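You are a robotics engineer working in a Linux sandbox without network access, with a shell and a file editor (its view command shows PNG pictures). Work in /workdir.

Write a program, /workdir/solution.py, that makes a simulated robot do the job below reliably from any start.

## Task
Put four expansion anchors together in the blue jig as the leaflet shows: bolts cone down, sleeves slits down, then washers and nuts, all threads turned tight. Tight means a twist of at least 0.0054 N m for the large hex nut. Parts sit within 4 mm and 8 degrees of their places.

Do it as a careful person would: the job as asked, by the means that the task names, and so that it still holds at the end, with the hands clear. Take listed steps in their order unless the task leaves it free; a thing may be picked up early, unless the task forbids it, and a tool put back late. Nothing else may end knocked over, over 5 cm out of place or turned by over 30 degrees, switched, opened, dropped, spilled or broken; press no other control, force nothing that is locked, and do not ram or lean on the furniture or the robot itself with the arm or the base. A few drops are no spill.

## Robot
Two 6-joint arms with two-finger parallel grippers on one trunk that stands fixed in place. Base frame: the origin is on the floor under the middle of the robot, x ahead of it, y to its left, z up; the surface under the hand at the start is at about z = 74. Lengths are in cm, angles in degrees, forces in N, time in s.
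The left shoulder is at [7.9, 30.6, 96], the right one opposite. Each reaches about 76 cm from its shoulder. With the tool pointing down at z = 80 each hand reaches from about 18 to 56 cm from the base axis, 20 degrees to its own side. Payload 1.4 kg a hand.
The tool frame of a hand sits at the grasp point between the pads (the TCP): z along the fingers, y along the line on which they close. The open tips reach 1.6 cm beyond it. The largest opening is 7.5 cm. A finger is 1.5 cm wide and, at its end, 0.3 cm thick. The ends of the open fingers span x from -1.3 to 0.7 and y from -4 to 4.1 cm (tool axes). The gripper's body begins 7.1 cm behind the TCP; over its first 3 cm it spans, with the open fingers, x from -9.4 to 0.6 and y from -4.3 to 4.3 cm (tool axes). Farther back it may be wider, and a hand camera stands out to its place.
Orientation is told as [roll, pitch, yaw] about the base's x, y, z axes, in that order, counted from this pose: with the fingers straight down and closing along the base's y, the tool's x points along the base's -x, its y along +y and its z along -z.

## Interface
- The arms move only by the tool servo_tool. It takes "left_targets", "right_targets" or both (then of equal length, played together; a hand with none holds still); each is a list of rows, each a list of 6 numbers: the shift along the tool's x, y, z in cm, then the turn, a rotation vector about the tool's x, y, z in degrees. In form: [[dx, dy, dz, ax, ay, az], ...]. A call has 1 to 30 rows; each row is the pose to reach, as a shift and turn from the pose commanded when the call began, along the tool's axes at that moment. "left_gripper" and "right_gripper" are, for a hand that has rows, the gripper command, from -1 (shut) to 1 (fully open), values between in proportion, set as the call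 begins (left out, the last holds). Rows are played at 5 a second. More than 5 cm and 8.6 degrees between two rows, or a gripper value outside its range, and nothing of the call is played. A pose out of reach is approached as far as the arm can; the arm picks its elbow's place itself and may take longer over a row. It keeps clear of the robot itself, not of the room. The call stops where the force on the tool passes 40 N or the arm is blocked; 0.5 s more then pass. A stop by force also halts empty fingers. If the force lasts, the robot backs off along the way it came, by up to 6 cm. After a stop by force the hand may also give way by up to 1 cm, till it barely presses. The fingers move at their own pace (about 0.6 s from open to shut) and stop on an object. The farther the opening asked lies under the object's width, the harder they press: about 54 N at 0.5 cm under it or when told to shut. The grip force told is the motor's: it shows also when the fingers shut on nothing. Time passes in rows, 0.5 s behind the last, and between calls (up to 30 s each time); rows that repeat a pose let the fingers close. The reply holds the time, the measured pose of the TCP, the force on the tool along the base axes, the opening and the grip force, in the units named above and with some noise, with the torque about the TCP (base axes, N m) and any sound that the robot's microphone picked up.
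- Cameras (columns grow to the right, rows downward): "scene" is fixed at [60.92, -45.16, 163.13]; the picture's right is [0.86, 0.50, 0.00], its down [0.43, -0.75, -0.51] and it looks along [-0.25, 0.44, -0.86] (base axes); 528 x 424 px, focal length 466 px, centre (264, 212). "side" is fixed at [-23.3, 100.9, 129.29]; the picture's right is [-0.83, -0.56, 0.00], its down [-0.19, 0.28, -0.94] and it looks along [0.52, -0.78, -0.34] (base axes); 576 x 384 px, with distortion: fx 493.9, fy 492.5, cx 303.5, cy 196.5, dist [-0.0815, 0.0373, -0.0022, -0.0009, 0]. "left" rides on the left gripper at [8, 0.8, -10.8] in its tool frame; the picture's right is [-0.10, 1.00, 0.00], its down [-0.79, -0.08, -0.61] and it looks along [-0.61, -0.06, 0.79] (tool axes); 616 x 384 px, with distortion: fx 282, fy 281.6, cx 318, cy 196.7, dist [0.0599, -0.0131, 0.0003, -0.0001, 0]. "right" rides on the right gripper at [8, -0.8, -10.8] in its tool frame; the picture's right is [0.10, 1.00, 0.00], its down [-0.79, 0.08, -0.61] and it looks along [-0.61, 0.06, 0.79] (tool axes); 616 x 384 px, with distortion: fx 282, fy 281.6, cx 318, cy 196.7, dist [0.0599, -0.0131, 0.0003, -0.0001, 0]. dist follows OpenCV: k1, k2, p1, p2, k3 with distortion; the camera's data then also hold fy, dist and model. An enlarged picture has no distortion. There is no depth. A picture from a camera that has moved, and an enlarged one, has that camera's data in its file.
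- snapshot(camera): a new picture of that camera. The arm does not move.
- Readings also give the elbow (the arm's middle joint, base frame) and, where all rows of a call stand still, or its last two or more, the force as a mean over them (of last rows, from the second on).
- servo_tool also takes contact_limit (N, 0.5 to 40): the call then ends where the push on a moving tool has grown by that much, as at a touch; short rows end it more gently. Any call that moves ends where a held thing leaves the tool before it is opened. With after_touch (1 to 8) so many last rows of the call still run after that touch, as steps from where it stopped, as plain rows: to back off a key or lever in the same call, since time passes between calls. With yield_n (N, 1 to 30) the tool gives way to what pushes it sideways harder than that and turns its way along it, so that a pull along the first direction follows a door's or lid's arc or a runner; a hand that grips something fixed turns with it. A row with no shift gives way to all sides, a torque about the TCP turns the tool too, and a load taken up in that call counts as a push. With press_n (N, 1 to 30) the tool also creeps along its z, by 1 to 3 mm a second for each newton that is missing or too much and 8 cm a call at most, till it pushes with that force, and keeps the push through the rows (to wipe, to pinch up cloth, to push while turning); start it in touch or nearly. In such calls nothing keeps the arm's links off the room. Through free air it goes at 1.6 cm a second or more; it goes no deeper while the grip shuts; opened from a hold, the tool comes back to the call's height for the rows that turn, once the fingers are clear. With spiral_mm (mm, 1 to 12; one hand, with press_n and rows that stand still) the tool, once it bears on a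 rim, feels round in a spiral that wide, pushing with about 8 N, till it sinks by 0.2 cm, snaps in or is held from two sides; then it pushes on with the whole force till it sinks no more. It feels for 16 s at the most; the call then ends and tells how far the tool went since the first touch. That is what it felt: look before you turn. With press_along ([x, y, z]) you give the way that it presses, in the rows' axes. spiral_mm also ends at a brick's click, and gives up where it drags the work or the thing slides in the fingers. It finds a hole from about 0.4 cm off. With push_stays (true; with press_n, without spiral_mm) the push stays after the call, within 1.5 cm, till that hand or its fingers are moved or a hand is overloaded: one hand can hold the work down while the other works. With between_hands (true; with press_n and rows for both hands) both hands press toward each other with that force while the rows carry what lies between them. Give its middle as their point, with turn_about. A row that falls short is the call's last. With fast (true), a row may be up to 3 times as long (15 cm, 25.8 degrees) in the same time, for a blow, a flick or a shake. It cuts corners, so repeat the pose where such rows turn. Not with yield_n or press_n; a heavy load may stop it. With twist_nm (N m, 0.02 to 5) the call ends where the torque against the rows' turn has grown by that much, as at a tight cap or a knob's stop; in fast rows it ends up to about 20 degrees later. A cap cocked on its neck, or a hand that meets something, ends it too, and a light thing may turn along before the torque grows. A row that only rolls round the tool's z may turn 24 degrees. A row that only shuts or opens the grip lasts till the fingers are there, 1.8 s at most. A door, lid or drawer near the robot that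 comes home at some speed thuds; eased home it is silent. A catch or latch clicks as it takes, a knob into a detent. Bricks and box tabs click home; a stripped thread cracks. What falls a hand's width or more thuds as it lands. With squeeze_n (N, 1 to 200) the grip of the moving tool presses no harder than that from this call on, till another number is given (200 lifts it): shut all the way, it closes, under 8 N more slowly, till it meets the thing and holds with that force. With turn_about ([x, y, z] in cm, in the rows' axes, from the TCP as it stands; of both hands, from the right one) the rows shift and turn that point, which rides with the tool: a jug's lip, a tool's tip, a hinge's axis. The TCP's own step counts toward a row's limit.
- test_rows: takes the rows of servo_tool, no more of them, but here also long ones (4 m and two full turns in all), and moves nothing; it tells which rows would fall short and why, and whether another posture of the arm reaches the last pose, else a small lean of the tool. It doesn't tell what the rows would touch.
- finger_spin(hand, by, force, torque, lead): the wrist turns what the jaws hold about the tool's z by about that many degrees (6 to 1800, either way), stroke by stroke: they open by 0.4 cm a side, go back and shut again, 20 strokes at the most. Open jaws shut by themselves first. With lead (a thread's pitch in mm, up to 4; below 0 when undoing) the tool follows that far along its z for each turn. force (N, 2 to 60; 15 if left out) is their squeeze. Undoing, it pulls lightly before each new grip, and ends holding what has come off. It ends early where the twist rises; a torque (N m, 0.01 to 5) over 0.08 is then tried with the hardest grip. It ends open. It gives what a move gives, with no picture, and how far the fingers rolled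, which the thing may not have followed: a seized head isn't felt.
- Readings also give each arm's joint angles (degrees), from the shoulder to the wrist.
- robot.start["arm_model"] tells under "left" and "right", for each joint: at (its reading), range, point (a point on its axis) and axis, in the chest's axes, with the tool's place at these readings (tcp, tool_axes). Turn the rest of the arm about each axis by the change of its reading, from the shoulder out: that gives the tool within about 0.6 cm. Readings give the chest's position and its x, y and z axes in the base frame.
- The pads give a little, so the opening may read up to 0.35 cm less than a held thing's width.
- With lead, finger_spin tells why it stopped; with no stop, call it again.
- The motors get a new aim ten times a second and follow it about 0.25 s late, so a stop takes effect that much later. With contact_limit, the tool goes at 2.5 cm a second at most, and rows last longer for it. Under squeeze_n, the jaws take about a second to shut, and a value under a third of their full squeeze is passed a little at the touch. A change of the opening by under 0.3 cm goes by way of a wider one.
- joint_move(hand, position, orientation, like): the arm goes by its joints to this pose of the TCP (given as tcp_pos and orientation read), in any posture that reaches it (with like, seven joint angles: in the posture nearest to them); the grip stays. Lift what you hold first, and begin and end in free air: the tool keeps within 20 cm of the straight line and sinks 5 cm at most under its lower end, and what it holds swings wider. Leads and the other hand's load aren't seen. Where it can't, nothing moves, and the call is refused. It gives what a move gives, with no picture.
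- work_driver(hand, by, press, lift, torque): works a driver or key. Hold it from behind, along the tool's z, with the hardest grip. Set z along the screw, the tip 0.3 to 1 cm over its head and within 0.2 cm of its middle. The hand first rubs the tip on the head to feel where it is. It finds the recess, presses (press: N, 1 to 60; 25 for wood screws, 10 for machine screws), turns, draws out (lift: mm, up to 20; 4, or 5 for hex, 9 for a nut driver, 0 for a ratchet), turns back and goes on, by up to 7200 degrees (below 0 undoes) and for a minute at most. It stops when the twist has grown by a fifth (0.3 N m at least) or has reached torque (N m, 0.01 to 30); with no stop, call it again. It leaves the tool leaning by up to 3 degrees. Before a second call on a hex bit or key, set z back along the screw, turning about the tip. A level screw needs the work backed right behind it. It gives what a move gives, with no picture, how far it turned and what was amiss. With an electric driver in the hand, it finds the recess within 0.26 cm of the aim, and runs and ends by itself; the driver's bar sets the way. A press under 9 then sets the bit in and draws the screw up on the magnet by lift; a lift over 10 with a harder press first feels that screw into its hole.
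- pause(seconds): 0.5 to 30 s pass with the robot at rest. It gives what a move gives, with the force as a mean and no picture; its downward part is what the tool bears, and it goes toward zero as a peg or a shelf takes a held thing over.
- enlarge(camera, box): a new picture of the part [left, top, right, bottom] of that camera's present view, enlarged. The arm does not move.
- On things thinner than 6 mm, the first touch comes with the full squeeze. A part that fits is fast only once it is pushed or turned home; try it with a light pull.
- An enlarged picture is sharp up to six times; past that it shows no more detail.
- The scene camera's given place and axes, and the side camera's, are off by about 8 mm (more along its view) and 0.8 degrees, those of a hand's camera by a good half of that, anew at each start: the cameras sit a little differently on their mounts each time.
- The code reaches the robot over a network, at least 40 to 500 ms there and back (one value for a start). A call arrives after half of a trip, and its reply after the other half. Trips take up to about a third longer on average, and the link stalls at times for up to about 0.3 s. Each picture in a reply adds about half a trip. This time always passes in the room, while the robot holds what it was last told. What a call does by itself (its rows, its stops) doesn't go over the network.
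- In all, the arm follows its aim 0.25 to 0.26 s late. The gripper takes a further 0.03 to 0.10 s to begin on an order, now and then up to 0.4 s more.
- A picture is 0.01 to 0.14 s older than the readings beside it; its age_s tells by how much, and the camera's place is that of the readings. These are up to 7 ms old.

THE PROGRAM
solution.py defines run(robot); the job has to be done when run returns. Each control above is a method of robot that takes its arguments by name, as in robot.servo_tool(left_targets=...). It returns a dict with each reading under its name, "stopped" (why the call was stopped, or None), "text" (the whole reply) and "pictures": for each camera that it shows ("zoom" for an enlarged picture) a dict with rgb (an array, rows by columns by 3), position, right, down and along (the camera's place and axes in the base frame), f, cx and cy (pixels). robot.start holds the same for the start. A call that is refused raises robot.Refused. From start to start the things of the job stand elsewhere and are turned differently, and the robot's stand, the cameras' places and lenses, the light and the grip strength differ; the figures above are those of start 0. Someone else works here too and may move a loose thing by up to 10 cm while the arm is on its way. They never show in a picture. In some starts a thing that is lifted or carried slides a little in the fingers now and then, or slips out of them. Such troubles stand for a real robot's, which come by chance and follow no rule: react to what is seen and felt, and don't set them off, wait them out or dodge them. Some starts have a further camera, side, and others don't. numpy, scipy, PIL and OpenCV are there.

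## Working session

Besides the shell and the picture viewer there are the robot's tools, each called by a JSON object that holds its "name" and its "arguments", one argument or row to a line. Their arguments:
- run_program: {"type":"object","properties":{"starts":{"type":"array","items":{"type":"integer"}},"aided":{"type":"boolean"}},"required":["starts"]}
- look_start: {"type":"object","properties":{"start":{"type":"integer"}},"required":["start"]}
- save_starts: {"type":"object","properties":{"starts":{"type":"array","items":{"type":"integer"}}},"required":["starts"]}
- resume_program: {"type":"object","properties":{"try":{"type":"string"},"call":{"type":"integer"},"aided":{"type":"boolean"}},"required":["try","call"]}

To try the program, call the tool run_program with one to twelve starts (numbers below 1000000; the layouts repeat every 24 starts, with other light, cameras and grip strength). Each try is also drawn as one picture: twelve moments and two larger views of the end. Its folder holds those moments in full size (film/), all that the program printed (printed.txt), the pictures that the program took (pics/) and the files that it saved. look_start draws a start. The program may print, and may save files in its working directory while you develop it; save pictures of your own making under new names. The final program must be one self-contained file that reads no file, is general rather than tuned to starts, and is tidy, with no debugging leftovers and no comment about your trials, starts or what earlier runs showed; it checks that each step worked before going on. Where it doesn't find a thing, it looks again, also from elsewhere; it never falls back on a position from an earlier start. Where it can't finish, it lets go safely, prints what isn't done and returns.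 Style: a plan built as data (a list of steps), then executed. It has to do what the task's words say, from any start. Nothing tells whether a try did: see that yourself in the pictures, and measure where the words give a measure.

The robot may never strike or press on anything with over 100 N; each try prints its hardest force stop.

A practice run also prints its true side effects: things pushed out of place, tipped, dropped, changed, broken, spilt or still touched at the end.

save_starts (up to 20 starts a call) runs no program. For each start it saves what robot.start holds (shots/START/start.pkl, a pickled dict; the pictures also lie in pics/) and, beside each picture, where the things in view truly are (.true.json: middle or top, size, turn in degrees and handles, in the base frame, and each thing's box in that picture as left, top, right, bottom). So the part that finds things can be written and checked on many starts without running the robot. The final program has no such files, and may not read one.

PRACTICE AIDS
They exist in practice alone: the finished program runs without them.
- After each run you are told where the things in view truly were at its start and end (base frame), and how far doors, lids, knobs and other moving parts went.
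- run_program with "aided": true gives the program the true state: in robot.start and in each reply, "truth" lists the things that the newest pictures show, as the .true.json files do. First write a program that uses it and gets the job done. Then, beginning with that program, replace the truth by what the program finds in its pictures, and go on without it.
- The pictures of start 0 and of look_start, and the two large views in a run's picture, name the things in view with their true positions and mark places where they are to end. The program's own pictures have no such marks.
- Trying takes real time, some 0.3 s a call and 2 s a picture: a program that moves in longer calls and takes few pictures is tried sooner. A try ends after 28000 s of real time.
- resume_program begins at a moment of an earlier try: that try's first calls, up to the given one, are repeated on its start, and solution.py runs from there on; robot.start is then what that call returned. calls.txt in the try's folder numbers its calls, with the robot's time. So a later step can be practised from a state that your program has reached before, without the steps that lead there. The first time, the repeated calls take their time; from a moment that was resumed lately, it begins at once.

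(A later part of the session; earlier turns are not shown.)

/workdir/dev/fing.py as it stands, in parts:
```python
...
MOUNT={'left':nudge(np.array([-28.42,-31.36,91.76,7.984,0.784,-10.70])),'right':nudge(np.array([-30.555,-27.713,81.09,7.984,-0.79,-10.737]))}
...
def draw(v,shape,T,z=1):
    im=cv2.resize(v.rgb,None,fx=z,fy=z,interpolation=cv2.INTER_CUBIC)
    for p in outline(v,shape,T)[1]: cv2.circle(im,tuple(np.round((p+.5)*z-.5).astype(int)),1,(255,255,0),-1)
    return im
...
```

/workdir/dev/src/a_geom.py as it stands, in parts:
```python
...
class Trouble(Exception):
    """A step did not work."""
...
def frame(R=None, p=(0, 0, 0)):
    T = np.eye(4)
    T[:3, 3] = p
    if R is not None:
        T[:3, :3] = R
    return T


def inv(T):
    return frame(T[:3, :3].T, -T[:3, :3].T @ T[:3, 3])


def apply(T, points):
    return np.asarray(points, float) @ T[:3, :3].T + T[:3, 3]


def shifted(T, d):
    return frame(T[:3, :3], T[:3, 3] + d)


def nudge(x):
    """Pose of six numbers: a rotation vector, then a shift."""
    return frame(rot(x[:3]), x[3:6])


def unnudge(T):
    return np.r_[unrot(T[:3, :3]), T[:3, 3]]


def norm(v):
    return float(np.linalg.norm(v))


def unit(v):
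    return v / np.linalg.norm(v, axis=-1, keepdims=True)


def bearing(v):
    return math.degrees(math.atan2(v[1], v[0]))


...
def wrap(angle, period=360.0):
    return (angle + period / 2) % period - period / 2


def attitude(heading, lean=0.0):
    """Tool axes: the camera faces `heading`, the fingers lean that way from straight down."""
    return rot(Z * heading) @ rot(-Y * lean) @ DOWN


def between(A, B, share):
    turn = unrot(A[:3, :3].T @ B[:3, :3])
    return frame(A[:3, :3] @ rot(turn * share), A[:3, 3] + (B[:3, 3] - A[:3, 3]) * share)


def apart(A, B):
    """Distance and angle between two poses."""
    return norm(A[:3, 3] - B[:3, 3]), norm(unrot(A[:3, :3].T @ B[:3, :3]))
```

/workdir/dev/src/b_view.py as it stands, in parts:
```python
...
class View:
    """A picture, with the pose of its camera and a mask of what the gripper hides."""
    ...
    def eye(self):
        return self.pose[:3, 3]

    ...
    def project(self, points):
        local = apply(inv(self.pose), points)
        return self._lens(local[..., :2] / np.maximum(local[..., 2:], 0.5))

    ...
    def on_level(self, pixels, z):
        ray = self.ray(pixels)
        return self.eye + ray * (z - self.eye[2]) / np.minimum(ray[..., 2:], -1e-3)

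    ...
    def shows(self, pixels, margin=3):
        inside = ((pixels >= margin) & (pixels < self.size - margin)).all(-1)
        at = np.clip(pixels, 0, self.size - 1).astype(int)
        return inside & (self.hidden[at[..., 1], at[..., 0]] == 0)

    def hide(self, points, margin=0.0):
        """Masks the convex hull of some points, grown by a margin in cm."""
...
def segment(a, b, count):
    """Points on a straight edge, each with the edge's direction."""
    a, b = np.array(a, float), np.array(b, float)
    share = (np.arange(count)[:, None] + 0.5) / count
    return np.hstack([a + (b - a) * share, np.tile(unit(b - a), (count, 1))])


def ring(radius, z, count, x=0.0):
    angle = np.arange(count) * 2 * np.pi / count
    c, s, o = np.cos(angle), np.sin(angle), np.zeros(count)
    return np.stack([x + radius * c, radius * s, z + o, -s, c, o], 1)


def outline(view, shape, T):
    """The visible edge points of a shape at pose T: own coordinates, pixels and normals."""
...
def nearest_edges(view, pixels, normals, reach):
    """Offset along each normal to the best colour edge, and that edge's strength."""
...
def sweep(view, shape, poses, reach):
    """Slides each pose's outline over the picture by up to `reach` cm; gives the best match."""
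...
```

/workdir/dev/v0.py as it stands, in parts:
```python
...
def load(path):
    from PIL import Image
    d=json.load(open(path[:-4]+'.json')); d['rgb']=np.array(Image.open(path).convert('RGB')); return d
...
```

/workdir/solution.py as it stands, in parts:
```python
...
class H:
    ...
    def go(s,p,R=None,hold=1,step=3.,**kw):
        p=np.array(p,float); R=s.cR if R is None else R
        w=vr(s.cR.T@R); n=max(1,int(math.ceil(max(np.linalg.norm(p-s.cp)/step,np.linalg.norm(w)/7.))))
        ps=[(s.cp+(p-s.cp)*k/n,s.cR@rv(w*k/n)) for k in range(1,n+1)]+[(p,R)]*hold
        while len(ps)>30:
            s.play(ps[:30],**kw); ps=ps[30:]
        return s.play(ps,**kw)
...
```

View /workdir/dev/m.png

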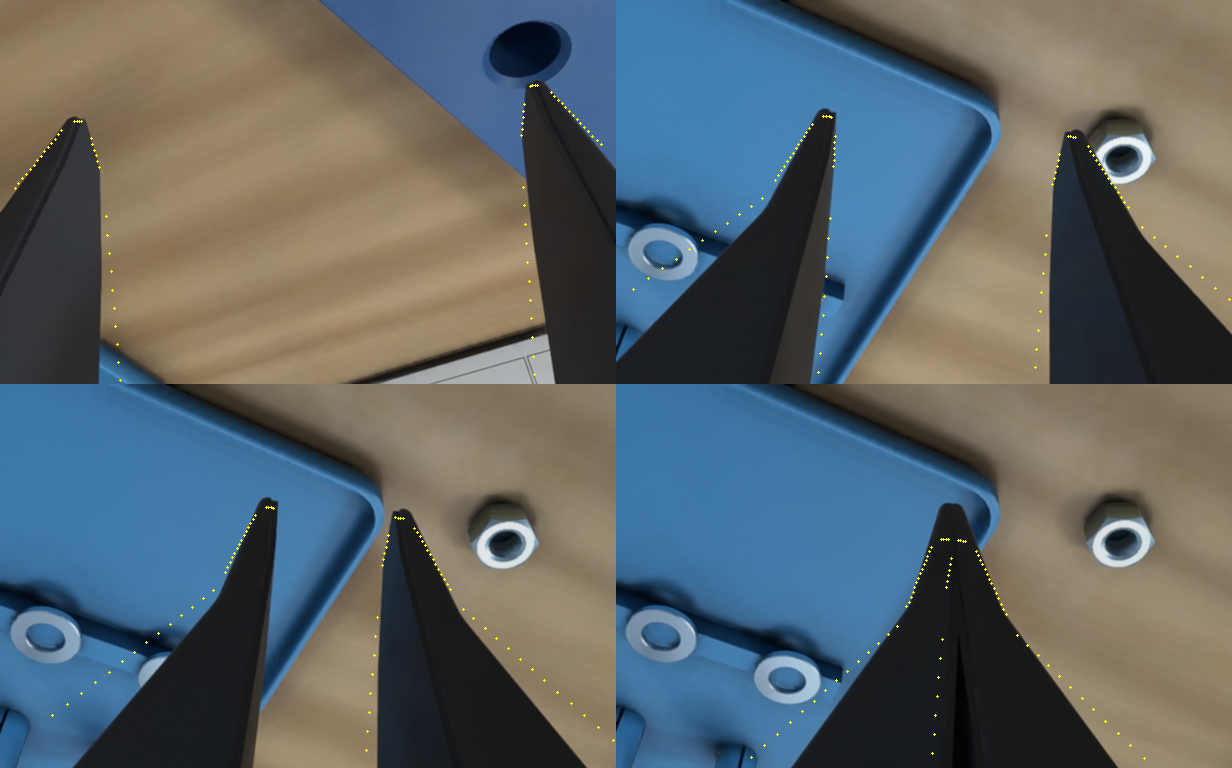

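```bash
cd /workdir/dev; cat > fing2.py <<'E'
from fing import *
def fshape(G,gap):
    xn,zt,t0,t1,z1,t2,xf,sl,ti,zc,tc=G
    def shape(eye):
        out=[]
        for s in(-1,1):
            P=lambda x,t,z:[x,s*(gap/2+t),z]
            out+= [segment(P(xn,.08,zc),P(xn,.16,zc),3),segment(P(xn,t0,zt-.25),P(xn,t1,z1),16)[:-1],segment(P(xn,t1,z1),P(xn,t2,z1-3),16)[1:]]
            if s*eye[1]<gap/2-.3: out+=[segment(P(xn-.3,tc,zt),P(xf,tc,zt),7)[:-1],segment(P(xf,tc,zt),P(xf-3*sl,ti,zt-3),16)[1:]]
        return np.vstack(out)
    return shape
G0=np.array([.65,1.6,.3,.7,-.4,2.0,-.6,1.43,.15,1.6,0]); SG=np.array([.1,.001,.3,.3,.5,1,.3,.2,.3,.2,.03])
log=pickle.load(open('../runs/005_start0/log.pkl','rb')); zs=[e for e in log if 'pic' in e and 'dist' not in e['pic']]
obs=[];keys={}
for e in [zs[1]]+zs[-3:-1]: obs.append((View(e['pic']),(0,e['side']),e['r'][e['side']+'_finger_gap']))
for s in range(24):
    d=pickle.load(open(f'../shots/{s}/start.pkl','rb'))
    for side in MOUNT: obs.append((View(d['pictures'][side]),(s,side),d[side+'_finger_gap']))
for v,k,g in obs: v.pose=MOUNT[k[1]]; keys.setdefault(k,len(keys))
M=np.zeros((48,6)); G=G0.copy(); S=np.array([.27,.27,.27,.27,.27,.27])
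Tm=lambda k,m: MOUNT[k[1]]@nudge(m)@inv(MOUNT[k[1]])
for v,k,g in obs[3:]:
    sc,T=sweep(v,fshape(G,g),[np.eye(4)],1.2); M[keys[k]]=unnudge(inv(v.pose)@T@v.pose)
for reach in (8,6,5,4,3,3,2,2,2):
    A=[];b=[]
    for v,k,g in obs:
        i=keys[k]; rr=reach*(2 if v.focal[0]>400 else 1)
        def px(G,m): return v.project(apply(Tm(k,m),fshape(G,g)(v.eye)[:,:3]))
        e=fshape(G,g)(v.eye); u=px(G,M[i]); n=unit((v.project(apply(Tm(k,M[i]),e[:,:3]+.01*e[:,3:]))-u)[:,::-1]*[1,-1])
        ok=v.shows(u); o,st=nearest_edges(v,u,n,rr); w=ok*np.clip((st-1.5)/6,0,1)/(1+(o/(rr/3))**2)/.5
        Jm=np.zeros((len(u),len(G)+288))
        for j in range(len(G)): Jm[:,j]=((px(G+1e-3*np.eye(len(G))[j],M[i])-u)*n).sum(1)/1e-3
        for j in range(6): Jm[:,len(G)+6*i+j]=((px(G,M[i]+1e-3*np.eye(6)[j])-u)*n).sum(1)/1e-3
        A.append(Jm*w[:,None]); b.append(o*w)
    sp=np.r_[SG,np.tile(S,48)]; x=np.r_[G-G0,M.ravel()]
    d=np.linalg.lstsq(np.vstack(A+[np.diag(1/sp)]),np.concatenate(b+[-x/sp]),rcond=None)[0]
    G+=d[:len(G)]; M+=d[len(G):].reshape(48,6); print(reach,G,np.median(abs(np.concatenate(b)))*.5)
print(M.mean(0),M.std(0),M[:2])
ims=[draw(v,fshape(G,g),Tm(k,M[keys[k]]))[:384] for v,k,g in obs[:4]]
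cv2.imwrite('m.png',np.vstack([np.hstack(ims[:2]),np.hstack(ims[2:])])[...,::-1])
E
python3 fing2.py
```

```text
8 [ 0.514  1.6    0.305  0.73  -0.854  2.007 -0.704  1.413  0.269  1.509  0.007] 1.0838349335296122
6 [ 0.499  1.6    0.324  0.756 -1.019  2.038 -0.759  1.082  0.195  1.544  0.008] 0.4908833657200403
5 [ 0.488  1.6    0.338  0.773 -1.066  2.046 -0.785  0.812  0.083  1.591  0.008] 0.253210563725413
4 [ 0.479  1.6    0.35   0.782 -1.05   2.049 -0.753  0.838  0.084  1.628  0.005] 0.13303403337363615
3 [ 0.479  1.6    0.351  0.784 -1.058  2.051 -0.748  0.841  0.084  1.63   0.004] 0.110394120902411
3 [ 0.48   1.6    0.351  0.783 -1.059  2.049 -0.747  0.837  0.082  1.628  0.005] 0.10821684661730328
2 [ 0.479  1.6    0.351  0.783 -1.061  2.048 -0.75   0.837  0.082  1.627  0.005] 0.10234102344179961
2 [ 0.479  1.6    0.351  0.783 -1.062  2.047 -0.752  0.836  0.082  1.625  0.006] 0.10274537886991257
2 [ 0.479  1.6    0.351  0.783 -1.062  2.047 -0.751  0.837  0.082  1.625  0.006] 0.10294163224975969
[-0.004 -0.005  0.021 -0.013 -0.012  0.056] [0.221 0.161 0.336 0.283 0.271 0.411] [[ 0.398  0.012  0.355  0.032  0.024 -0.139]
 [-0.028  0.027 -0.08   0.401  0.201 -0.025]]
```

View /workdir/dev/m.png

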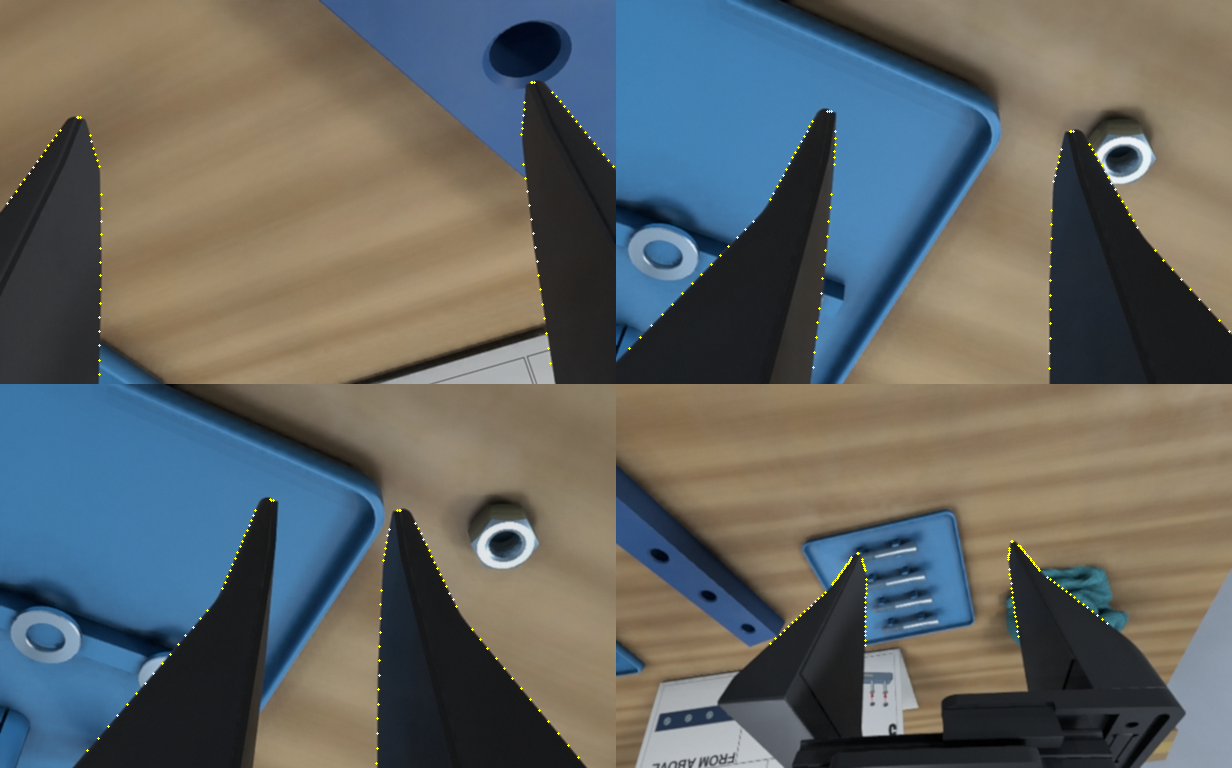

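```bash
cd /workdir/dev; cat > src/c_shapes.py <<'E'

# -------------------------------------------------------------------- shapes
# A shape maps the eye's place in its own axes to the edges that show from there.

def finger_shape(gap):
    def shape(eye):
        edges = []
        for side in (-1, 1):
            def at(x, out, z):
                return x, side * (gap / 2 + out), z
            edges += [segment(at(0.48, 0.08, 1.625), at(0.48, 0.16, 1.625), 3),
                      segment(at(0.48, 0.35, 1.35), at(0.48, 0.783, -1.06), 20)[:-1],
                      segment(at(0.48, 0.783, -1.06), at(0.48, 2.047, -4.06), 20)[1:]]
            if side * eye[1] < gap / 2 - 0.3:
                edges += [segment(at(0.18, 0.006, TIP), at(-0.75, 0.006, TIP), 8)[:-1],
                          segment(at(-0.75, 0.006, TIP), at(-3.26, 0.082, -1.4), 20)[1:]]
        return np.vstack(edges)
    return shape


def gripper_hulls(gap):
    """Convex pieces of the gripper, in tool axes."""
    cuts = ((1.63, -0.75, 0.3), (-1.06, -3.0, 0.78), (-7.1, -8.0, 3.35))
    hulls = [list(itertools.product((-9.4, 0.7), (-7.5, 7.5), (-6.0, -9.0)))]
    for side in (-1, 1):
        for pair in (cuts[:2], cuts[1:]):
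            hulls.append([(x, side * (gap / 2 + out), z) for z, far, thick in pair
                          for x in (0.48, far) for out in (0, thick)])
    return [np.array(hull) for hull in hulls]


def jig_shape(empty=range(4)):
    """The jig, from the middle of its top, with the holes that are empty."""
    a, b, h = JIG_LENGTH / 2, JIG_WIDTH / 2, -JIG_HEIGHT

    def shape(eye):
        edges = []
        for s in (-1, 1):
            edges += [segment((-a, s * b, 0), (a, s * b, 0), 60),
                      segment((s * a, -b, 0), (s * a, b, 0), 16)]
            if s * eye[1] > b + 2:
                edges.append(segment((-a, s * b, h), (a, s * b, h), 30))
            if s * eye[0] > a + 2:
                edges.append(segment((s * a, -b, h), (s * a, b, h), 8))
            for t in (-1, 1):
                if (t * eye[0] > a) != (s * eye[1] > b):
                    edges.append(segment((t * a, s * b, 0), (t * a, s * b, h), 8))
        for k in empty:
            rim = ring(0.88, -0.2, 24, HOLES[k])
            sight = eye - rim[:, :3]
            outward = (rim[:, :3] - (HOLES[k], 0, -0.2)) / 0.88
            edges.append(rim[(sight * outward).sum(1) < 0.8 * sight[:, 2]])
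        return np.vstack(edges)
    return shape

E
cat > src/d_arm.py <<'E'

# ---------------------------------------------------------------------- arms

JOINTS = [0, 1, 3, 4, 5, 6]
MOUNTS = {"left": nudge(np.array([-28.42, -31.36, 91.76, 7.984, 0.784, -10.70])),
          "right": nudge(np.array([-30.555, -27.713, 81.09, 7.984, -0.79, -10.737]))}
# Doubt in an arm's model: joint zeros, joint sag, the stand's turn and shift, the camera's turn
# about the finger tips.
ARM_DOUBT = np.array([2.5] * 6 + [0.3, 0.3, 0.6] + [0.4, 0.4, 0.1, 0.3, 0.3, 0.3] + [0.25] * 3)
FULL_VIEW = None


def angle_about(axis, a, b):
    a, b = a - axis * (a @ axis), b - axis * (b @ axis)
    return math.degrees(math.atan2(np.cross(a, b) @ axis, a @ b))


class Arm:
    """One arm. All poses are true ones: the readings, corrected by what the camera has shown."""

    def __init__(self, robot, side):
        self.robot, self.side = robot, side
        self.sign = 1 if side == "left" else -1
        model = robot.start["arm_model"][side]
        chest = np.array(robot.start["chest position"])
        self.at = np.array(model["at"])[JOINTS]
        self.range = np.array(model["range"])[JOINTS]
        self.axes = unit(np.array(model["axis"])[JOINTS])
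        self.points = np.array(model["point"])[JOINTS] + chest
        self.home = frame(Rotation.from_matrix(np.array(model["tool_axes"]).T).as_matrix(),
                          model["tcp"] + chest)
        self.wrist = self.points[5] + self.axes[5] * ((self.points[4] - self.points[5]) @ self.axes[5])
        self.errors = np.zeros(len(ARM_DOUBT))
        self.mount = MOUNTS[side]
        self.sightings = []
        self.take(robot.start)
        self.aim, self.lag = self.told, np.zeros(3)

    # -- readings

    def take(self, reply):
        def get(name):
            return np.array(reply[f"{self.side}_{name}"], float)
        turn = Rotation.from_euler("xyz", get("orientation"), degrees=True).as_matrix()
        self.told = frame(turn @ DOWN, get("tcp_pos"))
        self.joints = get("joint angles")[JOINTS]
        self.gap = float(get("finger_gap"))
        self.force = get("ft_force")
        self.reply = reply

    @property
    def tool(self):
        return self.correction(self.joints) @ self.told

    @property
    def place(self):
        return self.tool[:3, 3]

    # -- kinematics

    def chain(self, joints):
        """The joints' axes and points, and the tool's pose."""
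        T, axes, points = np.eye(4), [], []
        for axis, point, angle in zip(self.axes, self.points, joints - self.at):
            axes.append(T[:3, :3] @ axis)
            points.append(apply(T, point))
            R = rot(axis * angle)
            T = T @ frame(R, point - R @ point)
        return np.array(axes), np.array(points), T @ self.home

    def correction(self, joints, errors=None, chain=None):
        """What carries the tool from where it is read to where it is."""
        errors = self.errors if errors is None else errors
        axes, points, tool = chain or self.chain(joints)
        weights = ((points[2], 12.0), (points[3], 10.0), (apply(tool, (-4.4, 0, -12)), 12.0))
        offsets = errors[:6].copy()
        for k in range(3):
            load = sum(newton * np.cross(axes[k + 1], at - points[k + 1])[2] for at, newton in weights[k:])
            offsets[k + 1] -= errors[6 + k] * load / 100
        T = frame(p=points[0]) @ nudge(errors[9:15]) @ frame(p=-points[0])
        for axis, point, angle in zip(axes, points, offsets):
            R = rot(axis * angle)
            T = T @ frame(R, point - R @ point)
        return T

    def solve(self, T):
        """The joint angles of a pose as it is read, or None if it is too far."""
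        a, p = self.axes, self.points
        motion = T @ inv(self.home)
        wrist = apply(motion, self.wrist)
        swing = angle_about(a[0], self.wrist - p[0], wrist - p[0])
        back = rot(-a[0] * swing)
        wrist, R = p[0] + back @ (wrist - p[0]), back @ motion[:3, :3]
        side = math.degrees(math.asin(np.clip(R @ a[5] @ a[1], -1, 1)) - math.asin(a[5] @ a[1]))
        side *= np.sign(np.cross(a[4], a[5]) @ a[1])
        pitch = angle_about(a[1], rot(a[4] * side) @ a[5], R @ a[5])
        roll = angle_about(a[5], a[4], rot(-a[4] * side) @ rot(-a[1] * pitch) @ R @ a[4])
        span = wrist - rot(a[1] * pitch) @ (self.wrist - p[3]) - p[1]
        upper, fore = p[2] - p[1], p[3] - p[2]
        bend = (span @ span - upper @ upper - fore @ fore) / (2 * norm(upper) * norm(fore))
        if abs(bend) > 1:
            return None
        elbow = math.degrees(math.acos(bend)) - angle_about(a[1], upper, fore)
        shoulder = angle_about(a[1], upper + rot(a[1] * elbow) @ fore, span)
        return wrap(self.at + [swing, shoulder, elbow, pitch - shoulder - elbow, side, roll])

    def posture(self, T):
        """The joint readings and the read pose that put the tool at T, or None."""
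        joints, told = self.solve(T), T
        for _ in range(3):
            if joints is None:
                return None
            told = inv(self.correction(joints)) @ T
            joints = self.solve(told)
        return None if joints is None else (joints, told)

    def ease(self, T):
        """Degrees to spare in the joints at T; below zero where the arm should not go."""
        found = self.posture(T)
        if found is None:
            return -90.0
        joints = found[0]
        spare = min((joints - self.range[:, 0]).min(), (self.range[:, 1] - joints).min(), joints[2] - 30)
        corners = apply(T, [(9, 0, -11), (-9, 0, -9), (-4.4, 0, -17), (-4.4, 7, -9), (-4.4, -7, -9)])
        room = np.maximum(corners[:, 0] - 16, corners[:, 2] - 108).min()
        return min(spare, 5 * room + 5) if room > 0 else 5 * room

    # -- moving

    def play(self, poses, gap=None, **options):
        """Runs through true poses. Tells whether the last was reached without a stop."""
        aims = []
        for T in poses:
            found = self.posture(T)
            aims.append(shifted(found[1] if found else inv(self.correction(self.joints)) @ T, self.lag))
        rows, last = [], self.aim
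        for aim in aims:
            far, turn = apart(last, aim)
            count = math.ceil(max(far / 4.8, turn / 8.4, 1e-6))
            rows += [between(last, aim, (k + 1) / count) for k in range(count)]
            last = aim
        if gap is not None:
            options[f"{self.side}_gripper"] = float(np.clip(2 * gap / FULL_GAP - 1, -1, 1))
        size = math.ceil(len(rows) / math.ceil(len(rows) / 30))
        for first in range(0, len(rows), size):
            part = rows[first:first + size]
            steps = [np.roll(unnudge(inv(self.aim) @ T), 3).tolist() for T in part]
            reply = self.robot.servo_tool(**{f"{self.side}_targets": steps}, **options)
            self.take(reply)
            self.aim = part[-1]
            if reply["stopped"] or "out of reach" in reply["text"]:
                self.resume()
                return False
        return True

    def resume(self):
        """Takes up from where the arm stands, after a move that it has ended by itself."""
        self.aim, self.lag = self.told, np.zeros(3)

    def line(self, T, step=2.5, rest=1, **options):
        """Moves straight to T, at `step` cm a row."""
        start = self.correction(self.joints) @ shifted(self.aim, -self.lag)
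        far, turn = apart(start, T)
        count = math.ceil(max(far / step, turn / 8, 1e-6))
        return self.play([between(start, T, (k + 1) / count) for k in range(count)] + [T] * rest, **options)

    def swing(self, T, floor=0.0, **options):
        """Moves to T evenly in the joints, with the tool no lower than at either end."""
        found = self.posture(T)
        if found is None:
            raise Trouble(f"the {self.side} hand does not reach {np.round(T[:3, 3], 1)}")
        self.lag = np.zeros(3)
        floor = max(floor, min(self.place[2], T[2, 3]))
        fine = []
        for share in np.linspace(0, 1, 61):
            joints = self.joints + (found[0] - self.joints) * share
            chain = self.chain(joints)
            way = self.correction(joints, chain=chain) @ chain[2]
            raised = shifted(way, Z * max(0.0, floor - way[2, 3]))
            fine.append(raised if self.ease(raised) > 1 else way)
        poses = [fine[0]]
        for way, after in zip(fine[1:], fine[2:]):
            far, turn = apart(poses[-1], after)
            if far > 3.5 or turn > 8:
                poses.append(way)
        return self.play(poses[1:] + [T, T], **options)

    def settle(self, T, point=(0, 0, TIP), within=0.05, tries=6):
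        """Brings a point of the tool to where it lies at T, against the joints' friction."""
        for _ in range(tries):
            miss = apply(T, point) - apply(self.tool, point)
            if norm(miss * [1, 1, 0.6]) < within:
                break
            self.lag = np.clip(self.lag + 0.85 * miss, -1.0, 1.0)
            self.play([T])

    def grip(self, gap, **options):
        """Sets the fingers, with the arm holding still."""
        options[f"{self.side}_gripper"] = float(np.clip(2 * gap / FULL_GAP - 1, -1, 1))
        self.take(self.robot.servo_tool(**{f"{self.side}_targets": [[0.0] * 6] * 4}, **options))

    # -- looking

    def look(self, at=None, width=None):
        """A picture from the hand; with a place, an enlargement `width` cm high around it."""
        if at is None:
            view = self.lens = View(self.robot.snapshot(camera=self.side)["pictures"][self.side])
        else:
            lens = self.lens
            kept, lens.pose = lens.pose, self.tool @ self.mount
            local = apply(inv(lens.pose), at)
            lens.pose = kept
            middle = local[:2] / local[2] * lens.focal + lens.centre
            half = np.clip(width / 2 * lens.focal[0] / local[2], 32, lens.size[1] / 2) * lens.size / lens.size[1]
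            middle = np.clip(middle, half, lens.size - half)
            box = np.round(np.r_[middle - half, middle + half]).astype(int).tolist()
            view = View(self.robot.enlarge(camera=self.side, box=box)["pictures"]["zoom"])
        view.joints, view.gap = self.joints, self.gap
        self.locate(view)
        for hull in gripper_hulls(self.gap):
            view.hide(apply(view.tool, hull), 0.06 if at is not None else 0.15)
        return view

    def locate(self, view):
        """Gives a picture the true poses of its camera and of the tool."""
        view.read = view.told @ inv(MOUNTS[self.side])
        view.tool = self.correction(view.joints) @ view.read
        view.pose = view.tool @ self.mount

    def find_fingers(self):
        """Measures how the camera sits on the hand, from the fingers' outline."""
        wide = self.look()
        views = [wide, self.look(apply(self.tool, (0, 0, 0.3)), 6.5)]
        for view in views:
            view.pose, view.hidden[:] = MOUNTS[self.side], 0
        shape = finger_shape(self.gap)
        guess = sweep(wide, shape, [np.eye(4)], 1.3)[1]
        spread = [0.25, 0.25, 0.25, 0.4, 0.4, 0.4]
        fit = Fit(views, shape, Fit(wide, shape, guess, spread).pose, spread, noise=2.0)
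        self.seat = self.mount = inv(fit.pose) @ MOUNTS[self.side]
        return fit.score

    def calibrate(self, landmarks):
        """Fits the arm's model to the sightings, and the landmarks' poses along with it.

        A sighting is a picture, a landmark's name and a fit of that landmark's shape.
        `landmarks` maps each name to its pose and the doubt in its turn and level shift.
        """
        names = sorted({name for _, name, _ in self.sightings if name in landmarks})
        jitter = np.diag(np.array([0.08, 0.08, 0.12, 0.05, 0.05, 0.03]) ** 2)
        terms = [(view.joints, self.chain(view.joints), view.read, name, seen,
                  np.linalg.inv(np.linalg.cholesky(covariance + jitter)))
                 for view, name, (seen, covariance) in self.sightings if name in names]
        count = len(ARM_DOUBT)

        def unpack(x):
            errors = x[:count] * ARM_DOUBT
            poses = {}
            for name, w in zip(names, x[count:].reshape(-1, 3)):
                T, turn, shift = landmarks[name]
                poses[name] = T @ nudge(np.array([0, 0, w[0] * turn, w[1] * shift, w[2] * shift, 0]))
            tips = frame(p=(0, 0, TIP))
            return errors, tips @ frame(rot(errors[15:])) @ inv(tips) @ self.seat, poses

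        def misses(x):
            errors, mount, poses = unpack(x)
            return np.concatenate([x] + [
                weigh @ unnudge(inv(self.correction(joints, errors, chain) @ read @ mount @ seen) @ poses[name])
                for joints, chain, read, name, seen, weigh in terms])

        start = np.r_[self.errors / ARM_DOUBT, np.zeros(3 * len(names))]
        result = least_squares(misses, start, loss="soft_l1", f_scale=2.0, ftol=1e-4)
        self.errors, self.mount, poses = unpack(result.x)
        self.misses = result.fun[len(start):].reshape(-1, 6)
        return poses

    def sight(self, view, name, fit):
        self.sightings.append((view, name, (inv(view.pose) @ fit.pose, fit.covariance)))

E
cat > src/e_find.py <<'E'

# ------------------------------------------------------------------- finding

def camera_doubt(view, T, turn, shift):
    """The doubt in the camera's pose, as a doubt in the pose T of a thing that it sees."""
    R, lever = T[:3, :3].T, T[:3, 3] - view.eye
    swung = np.radians(turn) * np.cross(np.eye(3), lever).T
    return np.block([[R * turn, np.zeros((3, 3))], [R @ swung, R * shift]])


def dark_holes(view):
    """Pixels of dark round spots in the jig's deep blue."""
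    red, green, blue = np.moveaxis(view.image, -1, 0)
    body = (blue > 1.35 * red) & (blue > 1.2 * green) & (blue > 25)
    around = cv2.morphologyEx(blue, cv2.MORPH_CLOSE, np.ones((35, 35), np.uint8))
    labels, _ = ndi.label((blue < 0.55 * around) & (view.hidden == 0))
    spots = []
    for index, box in enumerate(ndi.find_objects(labels), 1):
        box = tuple(slice(max(s.start - 7, 0), s.stop + 7) for s in box)
        spot = labels[box] == index
        if not 20 < spot.sum() < 1200:
            continue
        rim = ndi.binary_dilation(spot, iterations=6) & ~ndi.binary_dilation(spot, iterations=2)
        if body[box][rim].mean() > 0.8:
            row, column = ndi.center_of_mass(spot)
            spots.append((column + box[1].start, row + box[0].start))
    return np.array(spots).reshape(-1, 2)


def spot_jig(view):
    """The empty jig, from a row of four holes anywhere in the picture, or None."""
    pixels = dark_holes(view)
    spots = view.on_level(pixels, JIG_TOP - 0.15)
    best = None
    for i, j in itertools.combinations(range(len(spots)), 2):
        if not 16.5 < norm(spots[j] - spots[i]) < 23.5:
            continue
        thirds = [spots[i] + (spots[j] - spots[i]) * k / 3 for k in (1, 2)]
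        inner = [int(np.argmin(np.linalg.norm(spots - p, axis=1))) for p in thirds]
        if max(norm(spots[k] - p) for k, p in zip(inner, thirds)) > 1.0:
            continue
        guess = frame(rot(Z * bearing(spots[j] - spots[i])), (spots[i] + spots[j]) / 2 + 0.15 * Z)
        root = np.hstack([camera_doubt(view, guess, 3.0, 0.6), np.diag([0, 0, 9, 3, 3, 0])[:, 2:5]])
        holes, seen = [(x, 0, -0.15) for x in HOLES], pixels[[i, *inner, j]]
        w = least_squares(lambda w: np.r_[w, 2 * (view.project(apply(guess @ nudge(root @ w), holes))
                                                  - seen).ravel()], np.zeros(9)).x
        fit = Fit(view, jig_shape(), guess @ nudge(root @ w), [3, 2, 2, 0.5, 0.5, 0.5])
        if fit.score > 0.55 and (best is None or fit.score > best.score):
            best = fit
    return best

E
cat > src/x_dev.py <<'E'

import pickle, time
np.set_printoptions(suppress=True,precision=2,linewidth=170)
DEV=[]
def truth(robot,name):
    r=robot.start if not DEV else None
    return [t for t in TRUTH if name in t['name']]
def keep(tag,view,**kw):
    DEV.append(dict(tag=tag,view={k:v for k,v in view.__dict__.items() if k not in('image','hidden')},hidden=np.packbits(view.hidden),**kw))
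def dump(): pickle.dump(DEV,open('dev.pkl','wb'))
def say(arm,tag):
    extra=[l for l in arm.reply['text'].split('\n') if not l.startswith(('left_','right_','time','chest','left joints','right joints'))]
    print(f"{tag} t={arm.reply['time']:.0f} at",arm.place,'F',arm.force,'gap',arm.gap,arm.reply['stopped'] or '',' '.join(extra))
def viewpoint(at,heading,lean,dist,off=22):
    R=attitude(heading,lean); d=R@np.array([-math.sin(math.radians(off)),0,math.cos(math.radians(off))])
    return frame(R,np.asarray(at)-dist*d-R@[8,0,-10.7])
def cal(arm,jig,name,turn=10,shift=3):
    at=jig[:3,3]; h0=bearing(at-arm.points[0]); long=bearing(jig[:3,0]); across=h0+wrap(long+90-h0,180)
    cands=[(across,0,30),(across,0,23),(across+40,0,30),(across-40,0,30),(across,30,30),(across+40,25,32),(across-40,25,32),(across+180,0,28),(across+150,0,28),(across-150,0,28)]
    for h,l,d in cands:
        T=viewpoint(at,h,l,d)
        if arm.ease(T)<3: continue
        arm.swing(T); v=arm.look(); f=spot_jig(v); keep('cal',v,side=arm.side,name=name,seat=arm.seat)
        if f is None: print('no jig',h,l,d); continue
        if abs(wrap(bearing(f.pose[:3,0])-long))>90:
            f=Fit(v,jig_shape(),f.pose@frame(rot(Z*180)),[3,2,2,.5,.5,.5],(2,2))
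        arm.sight(v,name,f)
    return
E
cat > exp1.py <<'E'
def run(robot):
    global TRUTH
    TRUTH=robot.start['truth']
    L,R=Arm(robot,'left'),Arm(robot,'right')
    try:
        t=truth(robot,'jig')[0]; jig=frame(rot(Z*t['yaw']),t['centre'][:2]+[JIG_TOP])
        for a in(L,R): print('fingers',a.find_fingers(),unnudge(inv(MOUNTS[a.side])@a.mount))
        R.swing(frame(attitude(0),(28,-30,98)))
        cal(L,jig,'jig'); marks={'jig':(jig,10,3)}
        j=L.calibrate(marks)['jig']; print(L.errors,unnudge(j)); print(L.misses)
        # move the jig
        long=bearing(j[:3,0]); h0=bearing(j[:3,3]-L.points[0]); h=h0+wrap(long-h0,180)
        G=frame(attitude(h),j[:3,3]+Z*(TIP-2.6))
        L.swing(shifted(G,Z*8),gap=7.5); L.line(G,1.5); L.settle(G,within=.15); say(L,'at jig')
        L.grip(0); say(L,'shut')
        L.line(shifted(G,Z*5),1); say(L,'lifted')
        P=frame(attitude(-90),(27.5,4,G[2,3]))
        L.swing(shifted(P,Z*5)); say(L,'over'); keep('jigheld',L.look())
        L.line(shifted(P,Z*.5),1); say(L,'low'); L.line(shifted(P,-Z*.3),.3); say(L,'down'); L.grip(7.5); L.line(shifted(P,Z*10)); say(L,'up')
        jig2=frame(rot(Z*90),(27.5,4,JIG_TOP))
        cal(L,jig2,'jig2'); marks['jig2']=(jig2,10,3)
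        j=L.calibrate(marks)['jig2']; print(L.errors,unnudge(j)); print(L.misses)
        L.swing(frame(attitude(0),(30,32,96)))
        cal(R,j,'jig2'); j=R.calibrate({'jig2':(j,.3,.1)})['jig2']; print(R.errors,unnudge(j)); print(R.misses)
        R.swing(frame(attitude(0),(28,-30,98)))
        pickle.dump({a.side:(a.errors,a.mount,a.seat) for a in(L,R)}|{'jig':j},open('cal.pkl','wb'))
    finally: dump()
E
cat > build.sh <<'E'
#!/bin/bash
cd /workdir/dev; cat src/[a-w]_*.py src/x_dev.py $1 > ../solution.py; python3 -m py_compile ../solution.py
E
chmod +x build.sh; ./build.sh exp1.py; cat > lib.py <<'E'
import glob as _g
for _f in sorted(_g.glob('/workdir/dev/src/[a-x]_*.py')): exec(compile(open(_f).read(),_f,'exec'))
class FakeRobot:
    def __init__(s,n=0): s.start=pickle.load(open(f'/workdir/shots/{n}/start.pkl','rb'))
def unkeep(d):
    v=View.__new__(View); v.__dict__.update(d['view']); v.image=cv2.GaussianBlur(v.rgb.astype(np.float32),(0,0),.8); h,w=v.rgb.shape[:2]; v.hidden=np.unpackbits(d['hidden'])[:h*w].reshape(h,w).copy(); return v
def draw(v,shape=None,T=None,im=None,col=(255,255,0)):
    im=v.rgb.copy() if im is None else im
    if shape is not None:
        for p in outline(v,shape,T)[1]: cv2.circle(im,tuple(np.round(p).astype(int)),0 if v.focal[0]<400 else 1,col,-1)
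    return im
def sheet(ims,cols=3,tags=None,name='/workdir/dev/m.png',maxw=1900):
    h=max(i.shape[0] for i in ims); w=max(i.shape[1] for i in ims); rows=-(-len(ims)//cols); M=np.zeros((rows*h,cols*w,3),np.uint8)
    for k,i in enumerate(ims):
        i=np.ascontiguousarray(i).copy()
        if tags: cv2.putText(i,str(tags[k]),(3,14),0,.5,(255,255,0),1,cv2.LINE_AA)
        M[k//cols*h:k//cols*h+i.shape[0],k%cols*w:k%cols*w+i.shape[1]]=i
    if M.shape[1]>maxw: M=cv2.resize(M,None,fx=maxw/M.shape[1],fy=maxw/M.shape[1],interpolation=cv2.INTER_AREA)
    cv2.imwrite(name,M[...,::-1])
E
python3 - <<'E'
from lib import *
for side in('left','right'):
    a=Arm(FakeRobot(),side); rng=np.random.default_rng(0); m=0
    for i in range(200):
        q=rng.uniform([-50,-20,30,-60,20,-110],[50,70,150,85,160,110]); s=a.solve(a.chain(q)[2]); m=max(m,abs(s-q).max()) if apply(a.chain(q)[2]@inv(a.home),a.wrist)[0]>12 else m
    print(m,apply(inv(a.home),a.wrist))
    t=time.time(); [a.ease(frame(attitude(0),(35,10*a.sign,85))) for i in range(50)]; print((time.time()-t)/50)
E
```

```text
0.013081513702459802 [ -4.39  -0.   -16.63]
0.00754178524017334
0.010926531653154825 [ -4.4    0.   -16.63]
0.007570009231567382
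```

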